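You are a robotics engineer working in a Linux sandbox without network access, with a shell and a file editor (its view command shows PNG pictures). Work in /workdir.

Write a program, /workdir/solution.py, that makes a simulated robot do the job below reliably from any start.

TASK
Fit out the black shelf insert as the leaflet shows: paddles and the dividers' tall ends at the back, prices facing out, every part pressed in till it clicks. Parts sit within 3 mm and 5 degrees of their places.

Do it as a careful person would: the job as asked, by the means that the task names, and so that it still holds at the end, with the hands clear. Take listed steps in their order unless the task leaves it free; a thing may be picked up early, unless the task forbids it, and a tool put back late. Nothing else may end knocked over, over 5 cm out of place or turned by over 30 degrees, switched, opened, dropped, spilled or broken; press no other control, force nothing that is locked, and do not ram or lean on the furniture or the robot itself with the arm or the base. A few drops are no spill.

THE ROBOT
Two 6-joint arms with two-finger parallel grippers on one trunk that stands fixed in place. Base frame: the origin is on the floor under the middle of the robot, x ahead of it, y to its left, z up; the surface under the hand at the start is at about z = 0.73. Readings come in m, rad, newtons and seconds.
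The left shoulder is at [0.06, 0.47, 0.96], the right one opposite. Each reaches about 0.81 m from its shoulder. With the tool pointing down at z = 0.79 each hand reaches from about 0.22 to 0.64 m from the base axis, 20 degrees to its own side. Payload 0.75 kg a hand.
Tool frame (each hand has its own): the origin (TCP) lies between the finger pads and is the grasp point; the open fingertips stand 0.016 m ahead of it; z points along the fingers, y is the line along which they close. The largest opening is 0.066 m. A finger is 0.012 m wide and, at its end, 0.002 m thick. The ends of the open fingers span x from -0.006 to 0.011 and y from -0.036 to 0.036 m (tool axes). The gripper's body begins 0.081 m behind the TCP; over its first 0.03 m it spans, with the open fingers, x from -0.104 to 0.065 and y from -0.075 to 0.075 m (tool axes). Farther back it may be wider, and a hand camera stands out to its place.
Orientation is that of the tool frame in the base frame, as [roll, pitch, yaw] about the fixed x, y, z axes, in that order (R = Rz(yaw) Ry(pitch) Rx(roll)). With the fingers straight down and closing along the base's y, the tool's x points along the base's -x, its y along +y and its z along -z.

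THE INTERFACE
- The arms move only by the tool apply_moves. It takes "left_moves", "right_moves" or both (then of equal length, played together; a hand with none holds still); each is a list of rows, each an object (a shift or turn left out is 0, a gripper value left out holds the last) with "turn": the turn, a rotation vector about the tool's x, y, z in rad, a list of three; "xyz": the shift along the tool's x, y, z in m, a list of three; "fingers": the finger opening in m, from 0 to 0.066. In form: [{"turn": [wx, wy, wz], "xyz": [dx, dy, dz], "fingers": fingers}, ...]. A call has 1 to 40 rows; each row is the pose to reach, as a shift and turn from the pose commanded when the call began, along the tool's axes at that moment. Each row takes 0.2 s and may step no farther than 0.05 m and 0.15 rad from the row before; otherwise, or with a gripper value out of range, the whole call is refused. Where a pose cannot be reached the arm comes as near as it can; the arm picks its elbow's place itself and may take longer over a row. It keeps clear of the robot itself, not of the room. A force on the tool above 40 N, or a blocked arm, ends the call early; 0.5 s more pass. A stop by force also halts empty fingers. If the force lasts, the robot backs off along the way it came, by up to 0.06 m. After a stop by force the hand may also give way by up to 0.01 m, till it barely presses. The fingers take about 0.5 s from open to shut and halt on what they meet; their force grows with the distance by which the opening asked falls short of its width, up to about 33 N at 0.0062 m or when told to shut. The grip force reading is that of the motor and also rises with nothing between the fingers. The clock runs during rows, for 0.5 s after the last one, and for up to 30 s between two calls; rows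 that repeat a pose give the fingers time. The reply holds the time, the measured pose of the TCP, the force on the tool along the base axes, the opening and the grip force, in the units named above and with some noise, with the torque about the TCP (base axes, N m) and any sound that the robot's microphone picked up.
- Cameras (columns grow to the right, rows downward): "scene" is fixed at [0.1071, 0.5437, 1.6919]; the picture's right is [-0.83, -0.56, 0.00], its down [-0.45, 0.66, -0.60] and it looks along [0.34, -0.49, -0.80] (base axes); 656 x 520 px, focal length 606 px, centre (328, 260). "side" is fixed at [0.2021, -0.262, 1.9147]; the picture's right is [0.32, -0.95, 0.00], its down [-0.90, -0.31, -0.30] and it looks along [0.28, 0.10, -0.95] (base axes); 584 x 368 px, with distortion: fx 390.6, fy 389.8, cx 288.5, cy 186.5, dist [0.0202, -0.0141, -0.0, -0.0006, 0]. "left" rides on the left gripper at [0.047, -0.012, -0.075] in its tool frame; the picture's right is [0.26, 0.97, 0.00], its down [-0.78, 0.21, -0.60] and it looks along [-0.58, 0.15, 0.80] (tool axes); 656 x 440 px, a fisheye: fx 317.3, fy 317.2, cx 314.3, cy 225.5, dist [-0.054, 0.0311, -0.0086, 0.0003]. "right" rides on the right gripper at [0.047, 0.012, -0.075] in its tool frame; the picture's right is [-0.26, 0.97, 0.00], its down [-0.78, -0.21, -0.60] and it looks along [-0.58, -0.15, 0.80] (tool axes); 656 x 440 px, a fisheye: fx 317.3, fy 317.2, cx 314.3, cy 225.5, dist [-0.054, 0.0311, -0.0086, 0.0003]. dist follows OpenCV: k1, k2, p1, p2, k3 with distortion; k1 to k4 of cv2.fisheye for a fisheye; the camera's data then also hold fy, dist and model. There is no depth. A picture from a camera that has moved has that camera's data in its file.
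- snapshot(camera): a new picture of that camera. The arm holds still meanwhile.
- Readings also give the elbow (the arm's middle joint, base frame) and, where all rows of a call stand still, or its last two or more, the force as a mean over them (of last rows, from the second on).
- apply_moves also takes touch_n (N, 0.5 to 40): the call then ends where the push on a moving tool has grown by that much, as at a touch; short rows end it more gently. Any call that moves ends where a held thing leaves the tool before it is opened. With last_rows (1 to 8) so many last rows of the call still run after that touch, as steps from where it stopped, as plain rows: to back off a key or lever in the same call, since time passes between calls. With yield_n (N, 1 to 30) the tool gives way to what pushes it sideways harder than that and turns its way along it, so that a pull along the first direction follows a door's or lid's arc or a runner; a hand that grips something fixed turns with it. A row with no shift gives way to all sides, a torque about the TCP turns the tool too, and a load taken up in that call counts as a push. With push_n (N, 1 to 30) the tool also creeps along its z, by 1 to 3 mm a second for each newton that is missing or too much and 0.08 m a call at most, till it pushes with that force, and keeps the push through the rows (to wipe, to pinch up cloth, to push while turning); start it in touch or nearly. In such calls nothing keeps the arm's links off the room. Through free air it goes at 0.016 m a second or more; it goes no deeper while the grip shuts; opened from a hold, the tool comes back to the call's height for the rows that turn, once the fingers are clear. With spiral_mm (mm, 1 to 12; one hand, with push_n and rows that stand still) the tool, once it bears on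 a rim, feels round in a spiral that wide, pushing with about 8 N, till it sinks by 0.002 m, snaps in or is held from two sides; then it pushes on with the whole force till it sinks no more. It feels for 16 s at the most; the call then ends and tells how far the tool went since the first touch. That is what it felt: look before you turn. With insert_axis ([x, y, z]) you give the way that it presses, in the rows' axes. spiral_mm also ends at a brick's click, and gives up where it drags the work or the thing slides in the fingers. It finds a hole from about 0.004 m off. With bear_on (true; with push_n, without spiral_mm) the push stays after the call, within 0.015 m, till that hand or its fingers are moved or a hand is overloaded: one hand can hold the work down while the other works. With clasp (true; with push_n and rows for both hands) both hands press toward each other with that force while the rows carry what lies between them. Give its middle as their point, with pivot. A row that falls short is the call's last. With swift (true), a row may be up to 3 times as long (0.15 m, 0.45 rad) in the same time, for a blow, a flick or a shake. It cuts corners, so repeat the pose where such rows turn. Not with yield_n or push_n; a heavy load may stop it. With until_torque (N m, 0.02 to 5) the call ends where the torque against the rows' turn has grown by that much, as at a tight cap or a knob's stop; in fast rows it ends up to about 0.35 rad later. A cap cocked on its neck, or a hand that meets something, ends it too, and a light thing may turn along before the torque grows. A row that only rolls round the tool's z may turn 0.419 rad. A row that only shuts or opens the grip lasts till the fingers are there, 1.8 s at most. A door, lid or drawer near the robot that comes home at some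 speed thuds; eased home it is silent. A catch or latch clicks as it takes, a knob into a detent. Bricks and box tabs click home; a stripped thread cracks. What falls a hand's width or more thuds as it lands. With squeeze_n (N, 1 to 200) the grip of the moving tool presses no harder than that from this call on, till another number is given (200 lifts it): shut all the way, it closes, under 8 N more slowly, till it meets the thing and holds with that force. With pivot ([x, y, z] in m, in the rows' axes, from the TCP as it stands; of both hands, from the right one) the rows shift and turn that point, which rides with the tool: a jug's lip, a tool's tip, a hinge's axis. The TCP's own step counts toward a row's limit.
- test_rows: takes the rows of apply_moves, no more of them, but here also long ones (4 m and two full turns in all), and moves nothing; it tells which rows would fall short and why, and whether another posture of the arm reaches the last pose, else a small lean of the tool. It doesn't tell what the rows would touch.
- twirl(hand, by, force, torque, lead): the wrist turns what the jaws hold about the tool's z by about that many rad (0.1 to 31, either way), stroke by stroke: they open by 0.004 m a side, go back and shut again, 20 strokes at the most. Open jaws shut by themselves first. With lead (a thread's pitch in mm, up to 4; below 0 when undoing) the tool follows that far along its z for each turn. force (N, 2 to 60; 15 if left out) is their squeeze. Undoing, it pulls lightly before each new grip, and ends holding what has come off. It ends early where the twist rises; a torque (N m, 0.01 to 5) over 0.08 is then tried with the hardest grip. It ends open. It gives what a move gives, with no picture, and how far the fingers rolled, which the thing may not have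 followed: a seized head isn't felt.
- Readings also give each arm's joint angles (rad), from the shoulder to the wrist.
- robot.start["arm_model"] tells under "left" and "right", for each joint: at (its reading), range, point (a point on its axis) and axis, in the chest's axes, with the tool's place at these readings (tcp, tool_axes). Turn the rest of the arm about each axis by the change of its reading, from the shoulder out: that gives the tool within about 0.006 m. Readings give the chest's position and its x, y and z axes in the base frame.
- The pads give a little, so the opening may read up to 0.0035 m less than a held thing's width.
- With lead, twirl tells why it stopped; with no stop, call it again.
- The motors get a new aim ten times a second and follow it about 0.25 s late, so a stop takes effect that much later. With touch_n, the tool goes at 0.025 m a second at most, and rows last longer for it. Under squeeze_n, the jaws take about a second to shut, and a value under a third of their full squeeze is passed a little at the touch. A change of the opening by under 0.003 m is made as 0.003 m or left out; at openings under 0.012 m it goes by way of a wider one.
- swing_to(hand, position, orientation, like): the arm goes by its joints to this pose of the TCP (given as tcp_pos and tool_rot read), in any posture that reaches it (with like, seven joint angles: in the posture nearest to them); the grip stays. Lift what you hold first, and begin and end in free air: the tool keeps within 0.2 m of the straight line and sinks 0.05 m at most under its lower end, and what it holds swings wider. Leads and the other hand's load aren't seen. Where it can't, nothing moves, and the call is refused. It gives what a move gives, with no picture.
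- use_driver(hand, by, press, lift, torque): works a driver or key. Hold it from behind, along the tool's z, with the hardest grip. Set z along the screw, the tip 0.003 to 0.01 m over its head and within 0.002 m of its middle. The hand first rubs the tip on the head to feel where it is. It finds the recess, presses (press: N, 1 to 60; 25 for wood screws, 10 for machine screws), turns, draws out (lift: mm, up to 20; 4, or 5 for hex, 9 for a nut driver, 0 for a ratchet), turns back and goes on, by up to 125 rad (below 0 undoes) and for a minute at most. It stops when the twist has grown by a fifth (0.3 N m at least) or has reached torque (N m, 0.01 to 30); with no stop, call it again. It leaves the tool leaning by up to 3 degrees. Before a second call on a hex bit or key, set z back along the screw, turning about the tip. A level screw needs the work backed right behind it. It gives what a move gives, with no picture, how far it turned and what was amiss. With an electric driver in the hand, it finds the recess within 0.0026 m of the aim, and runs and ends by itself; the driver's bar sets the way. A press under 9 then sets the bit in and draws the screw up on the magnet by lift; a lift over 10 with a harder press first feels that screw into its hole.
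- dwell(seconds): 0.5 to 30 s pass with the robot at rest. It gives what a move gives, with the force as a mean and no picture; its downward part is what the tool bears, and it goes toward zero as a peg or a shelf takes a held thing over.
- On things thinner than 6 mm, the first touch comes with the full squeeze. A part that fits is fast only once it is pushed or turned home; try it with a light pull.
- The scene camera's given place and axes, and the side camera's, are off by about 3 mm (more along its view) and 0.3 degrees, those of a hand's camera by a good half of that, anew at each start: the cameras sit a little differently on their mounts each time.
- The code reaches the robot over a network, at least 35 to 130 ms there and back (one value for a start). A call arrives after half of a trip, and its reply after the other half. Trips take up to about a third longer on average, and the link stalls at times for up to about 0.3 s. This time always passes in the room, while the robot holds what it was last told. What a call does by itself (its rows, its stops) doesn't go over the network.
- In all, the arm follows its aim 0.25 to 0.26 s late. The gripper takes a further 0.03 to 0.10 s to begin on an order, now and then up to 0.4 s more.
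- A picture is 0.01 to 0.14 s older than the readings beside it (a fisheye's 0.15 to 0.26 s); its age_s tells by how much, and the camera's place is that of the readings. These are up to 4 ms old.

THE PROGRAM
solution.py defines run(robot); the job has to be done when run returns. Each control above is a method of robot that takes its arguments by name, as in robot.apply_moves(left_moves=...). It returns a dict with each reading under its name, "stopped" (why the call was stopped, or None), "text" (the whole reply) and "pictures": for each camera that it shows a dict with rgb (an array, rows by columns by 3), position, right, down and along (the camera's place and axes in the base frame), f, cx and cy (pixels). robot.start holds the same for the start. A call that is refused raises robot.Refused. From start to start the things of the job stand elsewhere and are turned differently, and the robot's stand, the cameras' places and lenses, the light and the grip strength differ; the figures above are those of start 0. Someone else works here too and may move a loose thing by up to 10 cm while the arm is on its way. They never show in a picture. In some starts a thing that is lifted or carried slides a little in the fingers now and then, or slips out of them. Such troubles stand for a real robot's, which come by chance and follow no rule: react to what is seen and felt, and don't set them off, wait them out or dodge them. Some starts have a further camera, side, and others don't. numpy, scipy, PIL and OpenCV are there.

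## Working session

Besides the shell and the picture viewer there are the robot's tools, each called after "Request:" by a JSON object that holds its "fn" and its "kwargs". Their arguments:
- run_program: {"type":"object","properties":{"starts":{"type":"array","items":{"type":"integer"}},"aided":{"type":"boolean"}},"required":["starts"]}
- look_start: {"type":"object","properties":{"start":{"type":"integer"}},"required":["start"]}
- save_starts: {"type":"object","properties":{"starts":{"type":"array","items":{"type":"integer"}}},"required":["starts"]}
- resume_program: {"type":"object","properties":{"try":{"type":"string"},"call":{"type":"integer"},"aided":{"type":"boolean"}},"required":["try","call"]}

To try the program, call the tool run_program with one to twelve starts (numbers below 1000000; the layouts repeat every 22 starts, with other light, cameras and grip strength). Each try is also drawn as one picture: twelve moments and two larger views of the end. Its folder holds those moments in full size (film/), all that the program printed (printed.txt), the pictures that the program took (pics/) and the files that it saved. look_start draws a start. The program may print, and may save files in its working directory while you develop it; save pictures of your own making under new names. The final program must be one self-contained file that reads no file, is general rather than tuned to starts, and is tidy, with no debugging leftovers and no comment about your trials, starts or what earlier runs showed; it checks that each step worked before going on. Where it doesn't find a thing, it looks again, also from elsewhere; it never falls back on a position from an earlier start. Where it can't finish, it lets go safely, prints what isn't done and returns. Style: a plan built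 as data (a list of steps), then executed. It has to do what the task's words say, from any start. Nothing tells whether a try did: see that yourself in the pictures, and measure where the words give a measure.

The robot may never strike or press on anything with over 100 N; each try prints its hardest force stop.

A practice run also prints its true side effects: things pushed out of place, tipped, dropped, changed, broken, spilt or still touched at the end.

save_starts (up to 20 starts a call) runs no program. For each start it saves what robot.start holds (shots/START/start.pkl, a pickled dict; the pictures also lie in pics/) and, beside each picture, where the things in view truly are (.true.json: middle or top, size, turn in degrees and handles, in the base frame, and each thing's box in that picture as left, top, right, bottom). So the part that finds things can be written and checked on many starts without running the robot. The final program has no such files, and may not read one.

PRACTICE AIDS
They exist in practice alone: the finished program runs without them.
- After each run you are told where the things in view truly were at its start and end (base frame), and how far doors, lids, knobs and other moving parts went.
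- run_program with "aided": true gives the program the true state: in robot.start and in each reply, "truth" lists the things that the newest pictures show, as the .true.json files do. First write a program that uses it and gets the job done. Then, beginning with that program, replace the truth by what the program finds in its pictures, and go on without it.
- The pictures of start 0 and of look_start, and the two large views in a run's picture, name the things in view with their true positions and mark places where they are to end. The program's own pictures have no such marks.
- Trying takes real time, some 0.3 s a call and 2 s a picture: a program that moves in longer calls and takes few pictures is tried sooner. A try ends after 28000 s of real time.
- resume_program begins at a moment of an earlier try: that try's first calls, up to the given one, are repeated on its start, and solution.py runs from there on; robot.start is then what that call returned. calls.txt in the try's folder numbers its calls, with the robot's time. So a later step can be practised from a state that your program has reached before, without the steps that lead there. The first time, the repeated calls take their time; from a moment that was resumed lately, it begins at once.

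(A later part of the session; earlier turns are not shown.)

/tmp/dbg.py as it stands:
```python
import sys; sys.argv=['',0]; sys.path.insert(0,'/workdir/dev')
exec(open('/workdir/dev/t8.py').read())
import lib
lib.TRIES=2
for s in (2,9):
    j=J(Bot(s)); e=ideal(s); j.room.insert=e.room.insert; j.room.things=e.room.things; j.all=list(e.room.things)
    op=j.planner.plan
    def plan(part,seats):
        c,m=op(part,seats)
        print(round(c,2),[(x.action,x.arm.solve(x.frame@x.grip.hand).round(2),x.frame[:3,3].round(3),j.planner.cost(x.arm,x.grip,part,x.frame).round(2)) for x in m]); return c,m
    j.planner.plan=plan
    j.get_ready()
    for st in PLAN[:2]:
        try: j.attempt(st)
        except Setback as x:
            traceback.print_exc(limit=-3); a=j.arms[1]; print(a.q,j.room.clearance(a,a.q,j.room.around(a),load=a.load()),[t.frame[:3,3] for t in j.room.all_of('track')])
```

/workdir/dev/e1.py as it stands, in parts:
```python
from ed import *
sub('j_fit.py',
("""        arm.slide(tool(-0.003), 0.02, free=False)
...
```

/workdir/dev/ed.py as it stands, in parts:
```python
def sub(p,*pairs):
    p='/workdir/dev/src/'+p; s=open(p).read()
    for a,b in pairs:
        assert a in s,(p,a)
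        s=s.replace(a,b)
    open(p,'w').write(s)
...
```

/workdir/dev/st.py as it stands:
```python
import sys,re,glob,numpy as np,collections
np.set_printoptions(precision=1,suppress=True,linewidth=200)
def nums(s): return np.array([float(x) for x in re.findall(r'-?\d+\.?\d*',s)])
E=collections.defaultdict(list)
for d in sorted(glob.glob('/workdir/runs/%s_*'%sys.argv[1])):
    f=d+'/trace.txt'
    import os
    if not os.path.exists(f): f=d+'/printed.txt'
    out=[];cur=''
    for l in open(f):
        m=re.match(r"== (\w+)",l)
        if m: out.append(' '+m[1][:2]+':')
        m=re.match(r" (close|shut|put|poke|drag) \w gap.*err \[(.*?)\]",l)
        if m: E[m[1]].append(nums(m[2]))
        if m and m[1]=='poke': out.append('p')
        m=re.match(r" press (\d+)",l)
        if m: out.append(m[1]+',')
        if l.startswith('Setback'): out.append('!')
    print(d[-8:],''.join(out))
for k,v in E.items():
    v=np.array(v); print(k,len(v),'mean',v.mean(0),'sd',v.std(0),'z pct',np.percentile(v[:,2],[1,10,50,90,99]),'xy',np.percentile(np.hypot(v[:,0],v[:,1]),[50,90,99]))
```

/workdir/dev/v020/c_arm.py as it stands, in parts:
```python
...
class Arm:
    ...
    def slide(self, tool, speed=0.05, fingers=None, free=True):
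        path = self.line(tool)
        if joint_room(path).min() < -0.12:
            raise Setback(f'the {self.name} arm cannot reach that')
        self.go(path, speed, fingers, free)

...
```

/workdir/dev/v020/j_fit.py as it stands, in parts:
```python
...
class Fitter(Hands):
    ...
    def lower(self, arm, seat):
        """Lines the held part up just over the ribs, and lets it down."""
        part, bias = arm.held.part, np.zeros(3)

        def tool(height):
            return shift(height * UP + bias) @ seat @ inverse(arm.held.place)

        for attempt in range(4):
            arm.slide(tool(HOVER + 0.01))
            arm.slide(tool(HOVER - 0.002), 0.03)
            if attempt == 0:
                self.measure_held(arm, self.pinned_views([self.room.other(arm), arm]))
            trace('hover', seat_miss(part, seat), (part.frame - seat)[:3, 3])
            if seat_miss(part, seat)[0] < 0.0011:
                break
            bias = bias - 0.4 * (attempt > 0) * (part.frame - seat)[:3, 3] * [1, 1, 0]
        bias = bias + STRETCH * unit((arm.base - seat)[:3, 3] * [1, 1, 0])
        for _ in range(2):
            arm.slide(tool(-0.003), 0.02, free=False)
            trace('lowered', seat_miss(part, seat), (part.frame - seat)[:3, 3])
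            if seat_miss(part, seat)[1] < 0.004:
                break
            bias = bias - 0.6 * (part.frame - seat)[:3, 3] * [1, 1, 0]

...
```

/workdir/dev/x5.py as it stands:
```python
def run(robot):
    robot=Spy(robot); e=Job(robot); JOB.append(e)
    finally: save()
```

View /workdir/runs/020_start59/film.png

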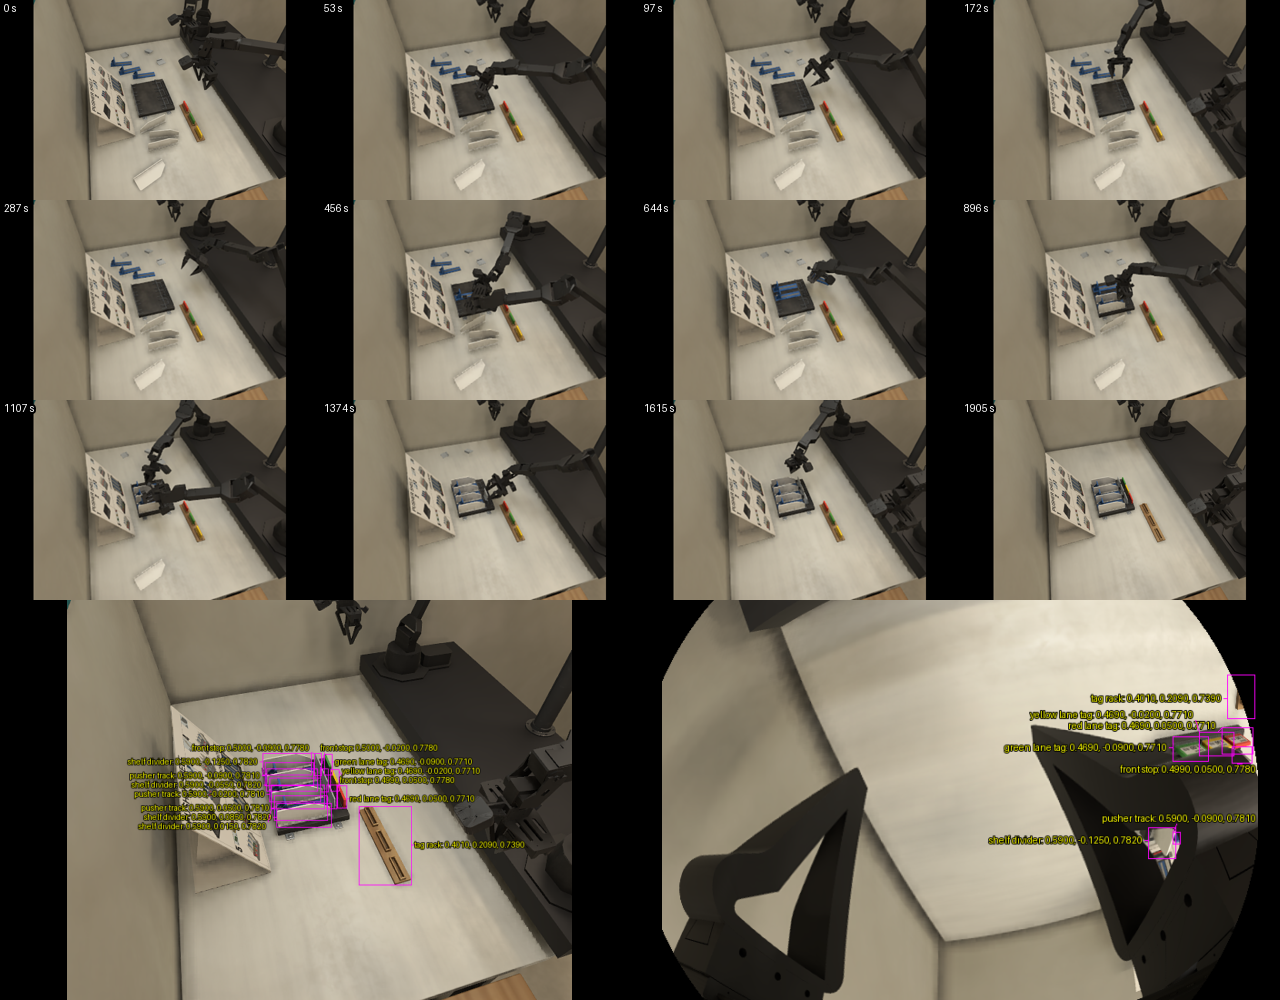

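```bash
cd /workdir/dev; awk '/^== divider 35/,/^== divider 105/' ../runs/020_start57/trace.txt | cut -c1-150; awk '/^== divider 35/,/^== divider 105/' ../runs/020_start58/trace.txt | cut -c1-150; python3 st.py 020
```

```text
== divider 35 0.6 L4. call 308 t 882.5 cpu 148
- take call 308 t 882.5 cpu 148
  #43 refit divider [-1.1  2.2  0.7 -0.2  0.1  0. ] [0.62]
  #44 refit divider [ 1.8  5.4  0.4 -0.3  0.5 -0.4] [0.62 0.8 ]
 close l gap 20.3 F [ 1.3 -2.4 -2.2] err [ 0.3 -1.  -0.2] [-0.8 -2.4  2.1]
 shut l gap 3.2 F [ 0.6  0.1 -1. ] err [ 0.5 -1.1  0.1] [-2.4 -2.5  2.9]
  #45 held divider [ 8.8  8.9  2.4  0.1  0.2 -1.5] [0.77]
- fit call 318 t 918.6 cpu 150
  #46 held divider [  3.5 -42.1   3.3  -0.1   0.3   0.8] [0.71 0.79]
  #47 held divider [ 0.1 26.1 -5.4 -2.5  0.7  1.2] [0.73 0.89]
  hover [ 3.  13.9] [-3.  -0.4 11.7]
  hover [ 1.5 10.4] [ 0.2 -1.4 10.2]
  hover [0.5 9.4] [-0.5  0.5  9. ]
  lowered [1.2 6. ] [-0.4 -0.8  5. ]
  lowered [1.3 5.6] [-0.6 -1.   5.1]
  #48 held divider [15.2 -1.3  1.9  0.9  0.2 -0.1] [0.75 0.89]
  down 1.5 5.5
  #49 held divider [-15.4   1.7  -1.4  -0.3  -0.6   0.2] [0.7  0.89]
  hover [1.2 9.3] [ 0.6 -1.1  9. ]
  hover [ 1.2 10.4] [ 0.2 -1.2 10.3]
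  hover [ 0.9 10.6] [ 0.6  0.8 10.6]
  lowered [0.8 5.6] [ 0.1 -0.7  5.1]
  lowered [1.2 5.6] [ 0.4 -0.9  4.9]
  #50 held divider [ 9.4 -5.3  4.   0.4  0.2  0.5] [0.72 0.89]
  down 1.1 6.5
  #51 held divider [-9.1 -0.7 -4.3  0.1 -0.4 -0.4] [0.7  0.89]
  hover [ 2.1 10.9] [ 2.1  0.2 10.6]
  hover [ 2.  13.1] [ 2.  -0.8 12.9]
  hover [ 0.5 11.5] [-0.5 -0.  11.5]
  lowered [1.1 1.3] [-1.1 -0.1  0.9]
  #52 held divider [ 0.9 -5.4  5.7  0.5  0.3  0.3] [0.9  0.89]
  down 0.6 1.8
  #53 seat divider [ 2.3 -1.1 -0.2 -0.2 -0.3 -0.6] [0.87 0.85]
  #54 seat divider [-14.4  10.9  11.2  -1.3  -2.1   0.2] [0.81]
 poke l gap 0.0 F [ 9.4 -7.4 -1.4] err [ 1.4 -1.1  1.8] [ 8.3 -2.8 -2.2]
 press 14 l gap 0.0 F [-3.9  3.9 13.5] ('pos', array([588.1,  26.5, 824.8]))
  #55 seat divider [-11.    4.2   0.9  -0.3  -0.6  -0.1] [0.88]
== divider 105 0.4 L4. call 375 t 1031.3 cpu 161
== divider 35 0.8 L4. call 267 t 760.2 cpu 130
- take call 267 t 760.2 cpu 130
  #32 refit divider [ 1.5 -1.1 -0.4 -0.8  0.5 -0.6] [0.75]
  #33 refit divider [ 2.9  5.8  1.3 -1.   0.3 -0.6] [0.74 0.79]
 close l gap 19.8 F [ 5.2 -2.1 -3.4] err [ 0.8  0.2 -0.1] [ 1.7  1.2 -6.5]
 shut l gap 3.0 F [ 1.8 -2.3 -0.5] err [ 1.2 -0.4  0.1] [-2.   3.6  2.3]
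  #34 held divider [-10.6 109.6  -3.   -6.3   1.   -8.7] [0.67]
Setback: the divider sits otherwise in the fingers than planned
== divider 35 0.5 . call 279 t 801.8 cpu 132
- fit call 279 t 801.8 cpu 132
  #35 held divider [ 21.5 175.9  -7.9 -10.3   0.4 -11.3] [0.51 0.79]
Setback: the divider sits otherwise in the fingers than planned
== divider 35 5.4 ^R4_L4. call 286 t 818.7 cpu 135
- hold_out call 286 t 818.7 cpu 135
- take_over call 289 t 842.4 cpu 140
  #36 held divider [  -2.1 -100.3   14.8    4.9   -1.    -4.5] [0.81 0.61]
Setback: the divider sits otherwise in the fingers than planned
== divider 35 0.8 . call 293 t 849.1 cpu 142
- fit call 293 t 849.1 cpu 142
  #37 held divider [  4.7 -13.5   0.5   1.4   0.   -1.4] [0.84 0.79]
  #38 held divider [ 0.6  0.5 -0.1 -0.1  0.1  0. ] [0.88 0.8 ]
  hover [0.3 8.9] [-0.1 -0.2  8.7]
  lowered [0.6 1.3] [-0.6 -0.3  0.8]
  #39 held divider [ 0.5 -9.   8.6 -0.2  0.3  0.4] [0.82 0.81]
  down 0.9 2.4
  #40 seat divider [-2.7  0.6  7.6 -0.2 -0.5 -0.5] [0.89 0.72]
  #41 seat divider [-1.3  2.3  7.2  0.1 -0.3 -0.4] [0.75]
 poke l gap 0.0 F [-1.8  1.  -0.2] err [ 0.4 -1.3  2.2] [ 6.7 -0.5 -2.1]
 press 14 l gap 0.0 F [-5.3  5.  13.3] ('pos', array([590.5,  24.4, 824.5]))
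  #42 seat divider [-3.2  2.9  8.5 -0.  -0.3  0. ] [0.74]
== divider 105 0.3 L4. call 323 t 929.1 cpu 156
_start51  tr:! tr:p14,22, tr:p14,22, tr:! tr:p14,22, di:p14, di:! di:14,22,p14, di:14,22,p14,22, di:p14,22, st:14, st:p14,22, st:! st:p14,22, ta:14, ta: ta:14,
_start52  tr:! tr:p14,22, tr:p14,22, tr:p14,22, di:p14,22, di:p14,22, di:p14,22, di:p14, st:14,22, st:14,22, st:p14, ta:14, ta:14, ta:14,
_start54  tr:p14,22, tr:p14,22, tr:p14,22, di:p14,22, di:14,22, di:p14, di:14,22, st:p14, st:14, st:p14, ta:14, ta:14, ta:
_start57  tr:p14,22, tr:p14,22, tr:p14,22,29, di:p14, di:p14, di:14,22,p14, di:14,22,p14,22, st:! st:14, st:14,22, st:p14, ta:14, ta:14, ta:14,
_start58  tr:p14,22,29, tr:p14,22, tr:p14,22, di:! di:! di:! di:p14, di:p14, di:p14,22, di:14,22, st:14,22, st:p14,22, st:p14,22, ta:14, ta:14, ta:14,
_start59  tr:p14,22, tr:p14, tr:p14,22, di:p14,22, di:p14, di:! di:14,22,p14,22, di:! di:14, st:14, st:14, st:p14, ta: ta:! ta:14, ta:14,
close 124 mean [-0.  -0.1  0.3] sd [0.7 0.6 0.9] z pct [-2.  -0.6  0.3  1.6  2.4] xy [0.8 1.4 1.9]
shut 124 mean [ 0.1 -0.1  0.5] sd [0.7 0.6 0.9] z pct [-1.8 -0.4  0.5  1.7  2.7] xy [0.7 1.5 1.9]
put 32 mean [ 0.7 -0.3 -0.4] sd [1.  1.  1.3] z pct [-3.4 -2.  -0.5  0.8  2.7] xy [1.3 2.3 3.5]
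poke 47 mean [0.9 0.3 2.2] sd [0.7 1.1 0.9] z pct [1.  1.6 1.9 3.2 5.4] xy [1.5 2.2 2.8]
```

```bash
cd /workdir/dev; python3 - <<'E'
from ed import *
sub('j_fit.py',("""        for _ in range(2):
            arm.slide(tool(-0.003), 0.02, free=False)
""","""        for depth in (0.003, 0.006):
            arm.slide(tool(-depth), 0.02, free=False)
"""))
E
python3 mk.py dbg.py x5.py; ls ../view | head -80; cat v.py; cat t18.py
```

```text
2236 lines
a.png
b.png
from fake import *
import sys
L=log(sys.argv[1]); ims=[]; size=int(sys.argv[2]); sc=float(sys.argv[3])
for a in sys.argv[4:]:
    raw=a.endswith('r'); i=int(a.rstrip('r')); t,vs,oth=entry(L[i])
    for v in vs[-3:]:
        im=overlay(v,[] if raw else [t],sc,g=.65,others=oth,mask=False); c=v.project(t.middle)*sc; h=min(size*3//4,im.shape[0])
        x=int(np.clip(c[0]-size/2,0,max(im.shape[1]-size,0))); y=int(np.clip(c[1]-h/2,0,im.shape[0]-h)); ims.append(u.label(im[y:y+h,x:x+size].copy(),f"{i} {L[i]['tag']}"))
u.save('a',u.grid(ims,max(1,1400//size)))
from t14 import *
import lib
def first(run):
    f=open(f'/workdir/runs/{run}/log.pkl','rb'); x=pickle.load(f); return x[0] if isinstance(x,list) else x
def bench(run):
    x=first(run); s=int(run.split('start')[1])%22; e=Job(Ideal(1)); T=[Thing(k,f) for k,f,c,_ in x['things']]
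    e.room.insert=T[0]; e.room.things=T[:2]; views=[unpack2(v) for v in x['views']]; e.look_over=lambda *a: views
    C={}; lib.print=lambda k,*a,**kw: C.__setitem__(k,a[0])
    t0=time.time(); e.take_stock(); fix=shift([.59,-.02,.752])@inverse(T[0].frame); out=[]
    tr=[(NAME.get(c['name'],'tag' if 'lane tag' in c['name'] else None),np.array(c['centre']),c) for c in u.truth(s)]; used=set()
    for t in e.room.things[2:]:
        if t.kind=='leaflet': continue
        d,i=min((length(moved(fix,t.middle)-p),i) for i,(k,p,c) in enumerate(tr) if k==t.kind)
        bad=d>.008 or i in used; used.add(i)
        if bad: out.append('BAD %s %s d%.0f %s'%(t.kind,t.middle,d*1e3,getattr(t,'share','')))
    print(run,'%ds'%(time.time()-t0),'missing',e.missing(),out,' | '.join('%s %s / %s'%(k[:3],[c[1] for c in v if c[2]],[c[1] for c in v if not c[2]][:4]) for k,v in C.items() if k in('divider','stop','track')),flush=True)
if __name__=='__main__':
    for r in sys.argv[1:]: bench(r)
```

Request:
{"fn": "run_program", "kwargs": {"starts": [56,61,62,63,64,65]}}

```text
start 56: the program ran to its end; ended at 1991 s after 756 calls; force stops 0; side effects: none; picture: runs/021_start56/film.png
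truly, at the start (base frame, m): pusher track middle [0.567, -0.222, 0.759], turned -90.0 degrees; pusher track middle [0.592, -0.307, 0.759], turned -97.0 degrees; pusher track middle [0.364, -0.167, 0.75], turned -131.0 degrees; shelf divider middle [0.586, 0.15, 0.738], turned -130.0 degrees; shelf divider middle [0.59, 0.25, 0.76], turned -90.0 degrees; shelf divider middle [0.602, 0.306, 0.736], turned -92.0 degrees; shelf divider middle [0.538, 0.44, 0.736], turned 93.0 degrees; front stop middle [0.443, -0.368, 0.736], turned -149.0 degrees; front stop middle [0.753, -0.397, 0.736], turned 59.0 degrees; front stop middle [0.533, -0.388, 0.736], turned -172.0 degrees; red lane tag middle [0.424, 0.157, 0.757], turned -91.0 degrees; yellow lane tag middle [0.429, 0.333, 0.757], turned -91.0 degrees; green lane tag middle [0.427, 0.245, 0.757], turned -91.0 degrees; tag rack middle [0.427, 0.245, 0.739], turned -91.0 degrees
truly, at the end (base frame, m): pusher track middle [0.59, -0.09, 0.781], turned -90.0 degrees; pusher track middle [0.59, -0.02, 0.781], turned -90.0 degrees; pusher track middle [0.59, 0.05, 0.781], turned -90.0 degrees; shelf divider middle [0.59, 0.085, 0.782], turned -90.0 degrees; shelf divider middle [0.59, 0.015, 0.782], turned -90.0 degrees; shelf divider middle [0.59, -0.125, 0.782], turned -90.0 degrees; shelf divider middle [0.59, -0.055, 0.782], turned -90.0 degrees; front stop middle [0.5, 0.05, 0.778], turned 90.0 degrees; front stop middle [0.499, -0.09, 0.778], turned 90.0 degrees; front stop middle [0.5, -0.02, 0.778], turned 91.0 degrees; red lane tag middle [0.469, 0.05, 0.771], turned -90.0 degrees; yellow lane tag middle [0.469, -0.02, 0.771], turned -91.0 degrees; green lane tag middle [0.469, -0.09, 0.771], turned -90.0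 degrees; tag rack middle [0.425, 0.245, 0.739], turned -92.0 degrees; gold bottle cap middle [0.485, 0.77, 0.872], turned -102.0 degrees; gold-capped tea bottle middle [0.485, 0.77, 0.803], turned -102.0 degrees
LEFT [] 1990.8 cpu 291 MB ['328'] calls 756 setbacks 3

start 61: the program ran to its end; ended at 1929 s after 769 calls; force stops 0; side effects: none; picture: runs/021_start61/film.png
truly, at the start (base frame, m): pusher track middle [0.692, -0.239, 0.75], turned -44.0 degrees; pusher track middle [0.37, -0.238, 0.75], turned 134.0 degrees; pusher track middle [0.633, -0.433, 0.75], turned -51.0 degrees; shelf divider middle [0.568, 0.163, 0.736], turned 93.0 degrees; shelf divider middle [0.62, 0.239, 0.736], turned 75.0 degrees; shelf divider middle [0.551, 0.311, 0.76], turned -89.0 degrees; shelf divider middle [0.491, 0.467, 0.736], turned 2.0 degrees; front stop middle [0.423, -0.072, 0.736], turned 128.0 degrees; front stop middle [0.435, -0.382, 0.736], turned -121.0 degrees; front stop middle [0.554, -0.241, 0.736], turned -93.0 degrees; red lane tag middle [0.354, 0.093, 0.757], turned -114.0 degrees; yellow lane tag middle [0.425, 0.254, 0.757], turned -114.0 degrees; green lane tag middle [0.389, 0.173, 0.757], turned -114.0 degrees; tag rack middle [0.389, 0.173, 0.739], turned -114.0 degrees
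truly, at the end (base frame, m): pusher track middle [0.59, -0.09, 0.781], turned -90.0 degrees; pusher track middle [0.59, -0.02, 0.781], turned -90.0 degrees; pusher track middle [0.59, 0.05, 0.781], turned -90.0 degrees; shelf divider middle [0.59, 0.085, 0.782], turned -90.0 degrees; shelf divider middle [0.59, -0.125, 0.782], turned -90.0 degrees; shelf divider middle [0.59, 0.015, 0.782], turned -90.0 degrees; shelf divider middle [0.59, -0.055, 0.782], turned -90.0 degrees; front stop middle [0.5, 0.05, 0.778], turned 90.0 degrees; front stop middle [0.5, -0.02, 0.778], turned 90.0 degrees; front stop middle [0.5, -0.09, 0.778], turned 90.0 degrees; red lane tag middle [0.469, 0.05, 0.771], turned -90.0 degrees; yellow lane tag middle [0.469, -0.02, 0.771], turned -90.0 degrees; green lane tag middle [0.469, -0.09, 0.771], turned -90.0 degrees; tag rack middle [0.389, 0.174, 0.739], turned -114.0 degrees; gold-capped tea bottle middle [0.485, 0.77, 0.803], turned -102.0 degrees
truly, parts that move: red gift box right inner wall turns from 90 (shut) to 0 (open) degrees: 0 at the start, 0 to 0 on the way, 0 at the end
LEFT [] 1929.1 cpu 259 MB ['324'] calls 769 setbacks 1

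start 62: the program ran to its end; ended at 2168 s after 832 calls; force stops 0; side effects: none; picture: runs/021_start62/film.png
truly, at the start (base frame, m): pusher track middle [0.388, -0.194, 0.75], turned 39.0 degrees; pusher track middle [0.719, -0.34, 0.75], turned -103.0 degrees; pusher track middle [0.554, -0.227, 0.75], turned -112.0 degrees; shelf divider middle [0.613, 0.196, 0.76], turned -81.0 degrees; shelf divider middle [0.565, 0.248, 0.76], turned -90.0 degrees; shelf divider middle [0.567, 0.315, 0.736], turned 96.0 degrees; shelf divider middle [0.615, 0.449, 0.736], turned 151.0 degrees; front stop middle [0.438, -0.071, 0.756], turned 83.0 degrees; front stop middle [0.579, -0.49, 0.736], turned -81.0 degrees; front stop middle [0.485, -0.344, 0.736], turned 28.0 degrees; red lane tag middle [0.378, 0.093, 0.757], turned -103.0 degrees; yellow lane tag middle [0.419, 0.264, 0.757], turned -103.0 degrees; green lane tag middle [0.398, 0.178, 0.757], turned -103.0 degrees; tag rack middle [0.398, 0.178, 0.739], turned -103.0 degrees
truly, at the end (base frame, m): pusher track middle [0.59, -0.09, 0.781], turned -90.0 degrees; pusher track middle [0.59, 0.05, 0.781], turned -90.0 degrees; pusher track middle [0.59, -0.02, 0.781], turned -90.0 degrees; shelf divider middle [0.59, 0.015, 0.782], turned -90.0 degrees; shelf divider middle [0.59, 0.085, 0.782], turned -90.0 degrees; shelf divider middle [0.59, -0.055, 0.782], turned -90.0 degrees; shelf divider middle [0.59, -0.125, 0.782], turned -90.0 degrees; front stop middle [0.5, 0.05, 0.778], turned 90.0 degrees; front stop middle [0.499, -0.02, 0.778], turned 90.0 degrees; front stop middle [0.5, -0.09, 0.778], turned -90.0 degrees; red lane tag middle [0.469, 0.05, 0.771], turned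 -90.0 degrees; yellow lane tag middle [0.469, -0.02, 0.771], turned -90.0 degrees; green lane tag middle [0.469, -0.09, 0.771], turned -90.0 degrees; tag rack middle [0.398, 0.178, 0.739], turned -103.0 degrees; gold bottle cap middle [0.485, 0.77, 0.872], turned -102.0 degrees; gold-capped tea bottle middle [0.485, 0.77, 0.803], turned -102.0 degrees
LEFT [] 2168.2 cpu 307 MB ['334'] calls 832 setbacks 3

start 63: the program ran to its end; ended at 3131 s after 1144 calls; force stops 1, the hardest at 55 N; side effects: none; picture: runs/021_start63/film.png
truly, at the start (base frame, m): pusher track middle [0.56, -0.269, 0.759], turned -91.0 degrees; pusher track middle [0.347, -0.129, 0.75], turned 77.0 degrees; pusher track middle [0.7, -0.441, 0.75], turned 140.0 degrees; shelf divider middle [0.622, 0.15, 0.76], turned -89.0 degrees; shelf divider middle [0.624, 0.238, 0.736], turned -95.0 degrees; shelf divider middle [0.545, 0.312, 0.76], turned -92.0 degrees; shelf divider middle [0.577, 0.45, 0.736], turned 45.0 degrees; front stop middle [0.549, -0.5, 0.736], turned 170.0 degrees; front stop middle [0.714, -0.297, 0.736], turned 140.0 degrees; front stop middle [0.395, -0.366, 0.736], turned -33.0 degrees; red lane tag middle [0.394, 0.215, 0.757], turned -94.0 degrees; yellow lane tag middle [0.406, 0.391, 0.757], turned -94.0 degrees; green lane tag middle [0.4, 0.303, 0.757], turned -94.0 degrees; tag rack middle [0.4, 0.303, 0.739], turned -94.0 degrees
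truly, at the end (base frame, m): pusher track middle [0.59, -0.02, 0.781], turned -90.0 degrees; pusher track middle [0.59, -0.09, 0.781], turned -90.0 degrees; pusher track middle [0.59, 0.05, 0.781], turned -90.0 degrees; shelf divider middle [0.59, 0.015, 0.782], turned -90.0 degrees; shelf divider middle [0.59, -0.125, 0.782], turned -90.0 degrees; shelf divider middle [0.59, 0.085, 0.782], turned -90.0 degrees; shelf divider middle [0.59, -0.055, 0.782], turned -90.0 degrees; front stop middle [0.449, -0.017, 0.749], turned 90.0 degrees; front stop middle [0.5, -0.02, 0.778], turned 90.0 degrees; front stop middle [0.5, 0.05, 0.778], turned 90.0 degrees; red lane tag middle [0.394, 0.215, 0.757], turned -94.0 degrees; yellow lane tag middle [0.406, 0.391, 0.757], turned -94.0 degrees; green lane tag middle [0.4, 0.303, 0.757], turned -94.0 degrees; tag rack middle [0.4, 0.303, 0.739], turned -94.0 degrees
truly, parts that move: red gift box right inner wall turns from 90 (shut) to 0 (open) degrees: 0 at the start, 0 to 0 on the way, 0 at the end
LEFT ['fit the stop -70 mm left of the middle'] 3131.1 cpu 545 MB ['344'] calls 1144 setbacks 22

start 64: the program ran to its end; ended at 2084 s after 818 calls; force stops 0; side effects: none; picture: runs/021_start64/film.png
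truly, at the start (base frame, m): pusher track middle [0.42, -0.246, 0.75], turned -150.0 degrees; pusher track middle [0.363, -0.516, 0.75], turned -130.0 degrees; pusher track middle [0.521, -0.434, 0.75], turned -23.0 degrees; shelf divider middle [0.585, 0.157, 0.76], turned -88.0 degrees; shelf divider middle [0.604, 0.215, 0.76], turned -103.0 degrees; shelf divider middle [0.632, 0.313, 0.76], turned -69.0 degrees; shelf divider middle [0.651, 0.471, 0.736], turned -51.0 degrees; front stop middle [0.408, -0.389, 0.736], turned 22.0 degrees; front stop middle [0.628, -0.197, 0.737], turned -157.0 degrees; front stop middle [0.713, -0.489, 0.736], turned 136.0 degrees; red lane tag middle [0.399, 0.168, 0.757], turned -97.0 degrees; yellow lane tag middle [0.421, 0.343, 0.757], turned -97.0 degrees; green lane tag middle [0.41, 0.256, 0.757], turned -97.0 degrees; tag rack middle [0.41, 0.256, 0.739], turned -97.0 degrees
truly, at the end (base frame, m): pusher track middle [0.59, -0.02, 0.781], turned -90.0 degrees; pusher track middle [0.59, 0.05, 0.781], turned -90.0 degrees; pusher track middle [0.59, -0.09, 0.781], turned -90.0 degrees; shelf divider middle [0.59, 0.015, 0.782], turned -90.0 degrees; shelf divider middle [0.59, -0.055, 0.782], turned -90.0 degrees; shelf divider middle [0.59, 0.085, 0.782], turned -90.0 degrees; shelf divider middle [0.59, -0.125, 0.782], turned -90.0 degrees; front stop middle [0.499, 0.05, 0.778], turned 90.0 degrees; front stop middle [0.499, -0.02, 0.778], turned 90.0 degrees; front stop middle [0.499, -0.09, 0.778], turned 90.0 degrees; red lane tag middle [0.469, 0.05, 0.771], turned -89.0 degrees; yellow lane tag middle [0.469, -0.02, 0.771], turned -90.0 degrees; green lane tag middle [0.469, -0.09, 0.771], turned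 -90.0 degrees; tag rack middle [0.407, 0.256, 0.739], turned -98.0 degrees; gold bottle cap middle [0.485, 0.77, 0.872], turned -102.0 degrees; gold-capped tea bottle middle [0.485, 0.77, 0.803], turned -102.0 degrees
LEFT [] 2083.8 cpu 280 MB ['333'] calls 818 setbacks 3

start 65: the program ran to its end; ended at 1148 s after 416 calls; force stops 0; side effects: none; picture: runs/021_start65/film.png
truly, at the start (base frame, m): pusher track middle [0.588, -0.243, 0.759], turned -85.0 degrees; pusher track middle [0.519, -0.464, 0.75], turned 124.0 degrees; pusher track middle [0.691, -0.477, 0.75], turned -114.0 degrees; shelf divider middle [0.604, 0.177, 0.736], turned 127.0 degrees; shelf divider middle [0.593, 0.266, 0.76], turned -89.0 degrees; shelf divider middle [0.736, 0.374, 0.736], turned 146.0 degrees; shelf divider middle [0.573, 0.436, 0.736], turned -4.0 degrees; front stop middle [0.324, -0.461, 0.736], turned 54.0 degrees; front stop middle [0.559, -0.345, 0.736], turned -116.0 degrees; front stop middle [0.452, -0.175, 0.736], turned -64.0 degrees; red lane tag middle [0.434, 0.227, 0.757], turned -94.0 degrees; yellow lane tag middle [0.445, 0.402, 0.757], turned -94.0 degrees; green lane tag middle [0.44, 0.315, 0.757], turned -94.0 degrees; tag rack middle [0.44, 0.315, 0.739], turned -94.0 degrees
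truly, at the end (base frame, m): pusher track middle [0.59, -0.02, 0.781], turned -90.0 degrees; pusher track middle [0.59, -0.09, 0.781], turned -90.0 degrees; pusher track middle [0.59, 0.05, 0.781], turned -90.0 degrees; shelf divider middle [0.59, 0.085, 0.782], turned -90.0 degrees; shelf divider middle [0.572, 0.247, 0.736], turned 96.0 degrees; shelf divider middle [0.736, 0.374, 0.736], turned 146.0 degrees; shelf divider middle [0.59, 0.015, 0.782], turned -90.0 degrees; front stop middle [0.324, -0.461, 0.736], turned 54.0 degrees; front stop middle [0.559, -0.345, 0.736], turned -116.0 degrees; front stop middle [0.452, -0.175, 0.736], turned -64.0 degrees; red lane tag middle [0.434, 0.227, 0.757], turned -94.0 degrees; yellow lane tag middle [0.445, 0.402, 0.757], turned -94.0 degrees; green lane tag middle [0.44, 0.315, 0.757], turned -94.0 degrees; tag rack middle [0.44, 0.315, 0.739], turned -94.0 degrees; gold-capped tea bottle middle [0.485, 0.77, 0.803], turned -102.0 degrees
LEFT ['fit the divider -35 mm left of the middle'] 1147.9 cpu 289 MB ['338'] calls 416 setbacks 16
```

```bash
cd /workdir/dev; awk '/^== divider -35/,0' ../runs/021_start65/trace.txt | cut -c1-220 | head -90
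```

```text
== divider -35 inf DRAG call 413 t 1105.2 cpu 176
Setback: the divider lies out of reach
== divider -35 inf DRAG call 413 t 1105.2 cpu 183
Setback: the divider lies out of reach
== divider -35 inf DRAG call 413 t 1105.2 cpu 191
Setback: the divider lies out of reach
== divider -35 inf DRAG call 413 t 1105.2 cpu 198
Setback: the divider lies out of reach
== divider -35 inf DRAG call 413 t 1105.2 cpu 205
Setback: the divider lies out of reach
== divider -35 inf DRAG call 413 t 1105.2 cpu 212
Setback: the divider lies out of reach
== divider -35 inf DRAG call 413 t 1105.2 cpu 219
Setback: the divider lies out of reach
== divider -35 inf DRAG call 413 t 1105.2 cpu 226
Setback: the divider lies out of reach
== divider -35 inf DRAG call 413 t 1105.2 cpu 234
Setback: the divider lies out of reach
== divider -35 inf DRAG call 413 t 1105.2 cpu 241
Setback: the divider lies out of reach
== divider -35 inf DRAG call 413 t 1105.2 cpu 248
Setback: the divider lies out of reach
== divider -35 inf DRAG call 413 t 1105.2 cpu 255
Setback: the divider lies out of reach
== divider -35 inf DRAG call 413 t 1105.2 cpu 262
Setback: the divider lies out of reach
== divider -35 inf DRAG call 413 t 1105.2 cpu 269
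Setback: the divider lies out of reach
== divider -35 inf DRAG call 413 t 1105.2 cpu 276
Setback: the divider lies out of reach
== divider -35 inf DRAG call 413 t 1105.2 cpu 283
Setback: the divider lies out of reach
LEFT ['fit the divider -35 mm left of the middle'] 1147.9 cpu 289 MB ['338'] calls 416 setbacks 16
```

```bash
cd /workdir/dev; awk '/^== stop -70/,0' ../runs/021_start63/trace.txt | cut -c1-220 | head -130
```

```text
== stop -70 inf DRAG call 1144 t 3131.1 cpu 526
Setback: the stop lies out of reach
== stop -70 inf DRAG call 1144 t 3131.1 cpu 528
Setback: the stop lies out of reach
== stop -70 inf DRAG call 1144 t 3131.1 cpu 530
Setback: the stop lies out of reach
== stop -70 inf DRAG call 1144 t 3131.1 cpu 532
Setback: the stop lies out of reach
== stop -70 inf DRAG call 1144 t 3131.1 cpu 533
Setback: the stop lies out of reach
== stop -70 inf DRAG call 1144 t 3131.1 cpu 535
Setback: the stop lies out of reach
== stop -70 inf DRAG call 1144 t 3131.1 cpu 537
Setback: the stop lies out of reach
== stop -70 inf DRAG call 1144 t 3131.1 cpu 539
Setback: the stop lies out of reach
== stop -70 inf DRAG call 1144 t 3131.1 cpu 540
Setback: the stop lies out of reach
== stop -70 inf DRAG call 1144 t 3131.1 cpu 542
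Setback: the stop lies out of reach
== stop -70 inf DRAG call 1144 t 3131.1 cpu 544
Setback: the stop lies out of reach
LEFT ['fit the stop -70 mm left of the middle'] 3131.1 cpu 545 MB ['344'] calls 1144 setbacks 22
```

```bash
cd /workdir/dev; grep -n "^==\|Setback\|stock\|  >" ../runs/021_start63/trace.txt | cut -c1-260 | head -70; echo; grep -n "^==\|Setback\|stock" ../runs/021_start65/trace.txt | cut -c1-460 | head -12; cat t14.py t17.py
```

```text
11:  #0 stock lea(0.807,0.008,0.861 t0) rac(0.391,0.311,0.737 t0) redtag(0.387,0.223,0.756 t0) greentag(0.391,0.311,0.755 t0) yellowtag(0.396,0.399,0.755 t0) tra(0.347,-0.123,0.748 t91) tra(0.562,-0.260,0.758 t0) tra(0.708,-0.431,0.748 t92) div(0.566,0.462,0.7
13:== track 0 4.1 R40. call 140 t 435.5 cpu 89
16:Setback: the track is not where it was
18:  #2 stock lea(0.807,0.008,0.861 t0) rac(0.391,0.311,0.737 t0) redtag(0.387,0.223,0.756 t0) greentag(0.391,0.311,0.755 t0) yellowtag(0.396,0.399,0.755 t0) tra(0.347,-0.123,0.748 t91) tra(0.708,-0.431,0.748 t92) div(0.566,0.462,0.734 t97) div(0.617,0.250,0.7
19:== track 0 4.1 R40. call 159 t 521.9 cpu 104
41:== track -70 3.5 R5_R38. call 200 t 616.7 cpu 112
72:== track 70 4.8 R5_L38. call 258 t 762.5 cpu 128
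108:== divider 35 0.4 L4. call 326 t 936.1 cpu 166
129:== divider 105 0.3 L4. call 366 t 1040.3 cpu 177
150:== divider -35 3.7 L4^R4. call 407 t 1138.1 cpu 190
158:   > 420 apply_moves ['stopped in row 11 (left hand): the held thing left the tool; the commanded pose is now the measured one'] []
159:Setback: the left arm was stopped: stopped in row 11 (left hand): the held thing left the tool; the commanded pose is now the measured one
161:  #61 stock lea(0.807,0.008,0.861 t0) rac(0.391,0.311,0.737 t0) redtag(0.387,0.223,0.756 t0) greentag(0.391,0.311,0.755 t0) yellowtag(0.396,0.399,0.755 t0) div(0.618,0.251,0.734 t97) sto(0.555,-0.492,0.735 t98) sto(0.399,-0.360,0.734 t97) sto(0.718,-0.284,
162:== divider -35 3.7 L4^R4. call 442 t 1233.7 cpu 205
190:== divider -105 3.7 L4^R4. call 497 t 1384.7 cpu 229
220:== stop 70 3.8 R9_L58. call 557 t 1528.7 cpu 253
246:== stop 0 2.3 R58. call 607 t 1659.8 cpu 265
250:Setback: the stop lies otherwise than planned
251:== stop 0 3.1 R58. call 616 t 1693.0 cpu 270
259:   > 626 apply_moves ['stops so far: 1, the hardest at 55 N', 'stopped in row 34 (right hand): the force on the tool passed its limit at 55 N (the readings are from after the stop); the commanded pose is now the measured one'] ['stops so far']
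260:Setback: the right arm was stopped: stopped in row 34 (right hand): the force on the tool passed its limit at 55 N (the readings are from after the stop); the commanded pose is now the measured one
261:== stop 0 1.6 . call 629 t 1734.5 cpu 273
271:Setback: the stop is not where it was
273:  #106 stock lea(0.807,0.008,0.861 t0) rac(0.391,0.311,0.737 t0) redtag(0.387,0.223,0.756 t0) greentag(0.391,0.311,0.755 t0) yellowtag(0.396,0.399,0.755 t0) sto(0.718,-0.284,0.735 t98)
277:  #107 stock lea(0.807,0.008,0.861 t0) rac(0.392,0.310,0.736 t0) redtag(0.386,0.223,0.755 t1) greentag(0.391,0.311,0.755 t0) yellowtag(0.396,0.398,0.755 t0) sto(0.718,-0.285,0.735 t97)
278:== stop 0 5.9 R58^L4. call 734 t 2015.4 cpu 327
295:Setback: the stop sits otherwise in the fingers than planned
296:== stop 0 1.0 . call 770 t 2124.9 cpu 335
308:  #119 stock lea(0.807,0.008,0.861 t0) rac(0.391,0.311,0.737 t0) redtag(0.387,0.223,0.755 t0) greentag(0.391,0.311,0.755 t0) yellowtag(0.396,0.399,0.755 t0)
309:Setback: no stop is to be seen
313:  #120 stock lea(0.807,0.008,0.861 t0) rac(0.392,0.311,0.736 t0) redtag(0.387,0.223,0.755 t1) greentag(0.391,0.311,0.755 t1) yellowtag(0.396,0.399,0.755 t0)
314:Setback: no stop is to be seen
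318:  #121 stock lea(0.807,0.008,0.861 t0) rac(0.391,0.311,0.737 t0) redtag(0.386,0.223,0.756 t1) greentag(0.391,0.311,0.756 t0) yellowtag(0.396,0.399,0.755 t0)
319:Setback: no stop is to be seen
323:  #122 stock lea(0.807,0.008,0.861 t0) rac(0.391,0.311,0.737 t3) redtag(0.387,0.223,0.756 t0) greentag(0.392,0.311,0.756 t0) yellowtag(0.396,0.399,0.755 t0)
324:Setback: no stop is to be seen
328:  #123 stock lea(0.807,0.008,0.861 t0) rac(0.390,0.311,0.737 t6) redtag(0.387,0.223,0.755 t0) greentag(0.391,0.311,0.756 t0) yellowtag(0.396,0.399,0.755 t1)
329:Setback: no stop is to be seen
331:  #124 stock lea(0.807,0.008,0.861 t0) rac(0.391,0.311,0.737 t1) redtag(0.386,0.224,0.756 t0) greentag(0.391,0.311,0.755 t1) yellowtag(0.397,0.399,0.755 t0) sto(0.757,0.198,0.733 t97)
332:== stop -70 inf DRAG call 1144 t 3131.1 cpu 526
333:Setback: the stop lies out of reach
334:== stop -70 inf DRAG call 1144 t 3131.1 cpu 528
335:Setback: the stop lies out of reach
336:== stop -70 inf DRAG call 1144 t 3131.1 cpu 530
337:Setback: the stop lies out of reach
338:== stop -70 inf DRAG call 1144 t 3131.1 cpu 532
339:Setback: the stop lies out of reach
340:== stop -70 inf DRAG call 1144 t 3131.1 cpu 533
341:Setback: the stop lies out of reach
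342:== stop -70 inf DRAG call 1144 t 3131.1 cpu 535
343:Setback: the stop lies out of reach
344:== stop -70 inf DRAG call 1144 t 3131.1 cpu 537
345:Setback: the stop lies out of reach
346:== stop -70 inf DRAG call 1144 t 3131.1 cpu 539
347:Setback: the stop lies out of reach
348:== stop -70 inf DRAG call 1144 t 3131.1 cpu 540
349:Setback: the stop lies out of reach
350:== stop -70 inf DRAG call 1144 t 3131.1 cpu 542
351:Setback: the stop lies out of reach
352:== stop -70 inf DRAG call 1144 t 3131.1 cpu 544
353:Setback: the stop lies out of reach

11:  #0 stock lea(0.806,-0.037,0.863 t0) rac(0.439,0.316,0.738 t0) redtag(0.433,0.229,0.757 t0) greentag(0.439,0.317,0.757 t0) yellowtag(0.444,0.404,0.757 t0) tra(0.588,-0.241,0.758 t0) tra(0.691,-0.474,0.749 t91) tra(0.519,-0.462,0.749 t91) div(0.735,0.375,0.735 t97) div(0.571,0.438,0.735 t98) div(0.603,0.179,0.736 t98) div(0.730,0.378,0.739 t90) sto(0.560,-0.343,0.735 t98) sto(0.450,-0.174,0.738 t90) sto(0.324,-0.460,0.735 t97)
13:== track 0 3.6 R40. call 124 t 361.7 cpu 80
33:== track -70 3.1 R5_R38. call 161 t 477.6 cpu 90
62:== track 70 5.2 R6^L40. call 215 t 611.4 cpu 104
89:== divider 35 6.1 L4^R4_L4. call 269 t 735.0 cpu 126
125:== divider 105 6.3 L4^R4_L4. call 340 t 926.9 cpu 152
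162:== divider -35 inf DRAG call 413 t 1105.2 cpu 176
163:Setback: the divider lies out of reach
164:== divider -35 inf DRAG call 413 t 1105.2 cpu 183
165:Setback: the divider lies out of reach
166:== divider -35 inf DRAG call 413 t 1105.2 cpu 191
167:Setback: the divider lies out of reach
from fake import *
import sys,resource
exec(open('dbg.py').read().split('class Log')[0]); src=open('dbg.py').read(); exec(src[src.index('def revive'):])
def job(run,call=None):
    C=pickle.load(open(f'/workdir/runs/{run}/check.pkl','rb'))['check']
    e=Job(Ideal(1)); revive(e,run,call or min(C)); return e
def seats(e,kind,x,y): return [e.room.insert.frame @ pose(rot(Z, t), [x * MM, y * MM, 0]) for t in ((0,np.pi) if kind=='stop' else (0,))]
if __name__=='__main__':
    e=job('017_start28'); P=e.planner; print(e.room.insert.frame, [(a.offset,a.base[:3,3]) for a in e.arms])
    holds=list(itertools.product(e.room.arms, grips('track')))
    for part in e.room.all_of('track'):
        fr=P.grounded(part); print(part.middle, fr[:3,:3].round(2).tolist())
        first=np.array([P.cost(a,g,part,fr) for a,g in holds]); print('first',np.isfinite(first).sum(),first.min())
        for y in (0,-70,70):
            last=np.array([P.cost(a,g,part,seats(e,'track',0,y)[0],spread=NARROW_SPREAD,reserve=.05) for a,g in holds]); print(y,'last',np.isfinite(last).sum(),last.min(),[(holds[i][0].name[0],round(holds[i][1].width*1e3),round(last[i],1)) for i in np.argsort(last)[:6]])
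        t=time.time(); print(P.plan(part,seats(e,'track',0,0))[0],time.time()-t, resource.getrusage(0).ru_maxrss/1e3)
from t14 import *
run=sys.argv[1]; L=log(run); e=job(run)
for i in map(int,sys.argv[3:]):
    x=L[i]; t,vs,oth=entry(x); a=e.arms[sys.argv[2]=='r']
    tool=vs[-1].frame@inverse(a.camera); tool=backed_off(tool,-APPROACH); q=a.solve(tool)
    print(i,'part',t.middle,'tool',tool[:3].round(3).tolist(),'q',q,'pad in part',mm(moved(inverse(t.frame)@tool,PAD)))
    sk=a.skin(q,.056); loc=moved(inverse(tool),sk)
    k=sk[:,2].argmin(); print(' table',mm(sk[k,2]-e.room.table),mm(loc[k])); k=650+sk[650:,2].argmin(); print(' table palm',mm(sk[k,2]-e.room.table),mm(loc[k]),sk[k])
    for o in oth+[t,Thing('stand',np.eye(4),STAND)]:
        d=o.distance(sk); k=d.argmin()
        if d[k]<.04: print(' ',o.kind,o.middle,mm(d[k]),mm(loc[k]),sk[k])
```

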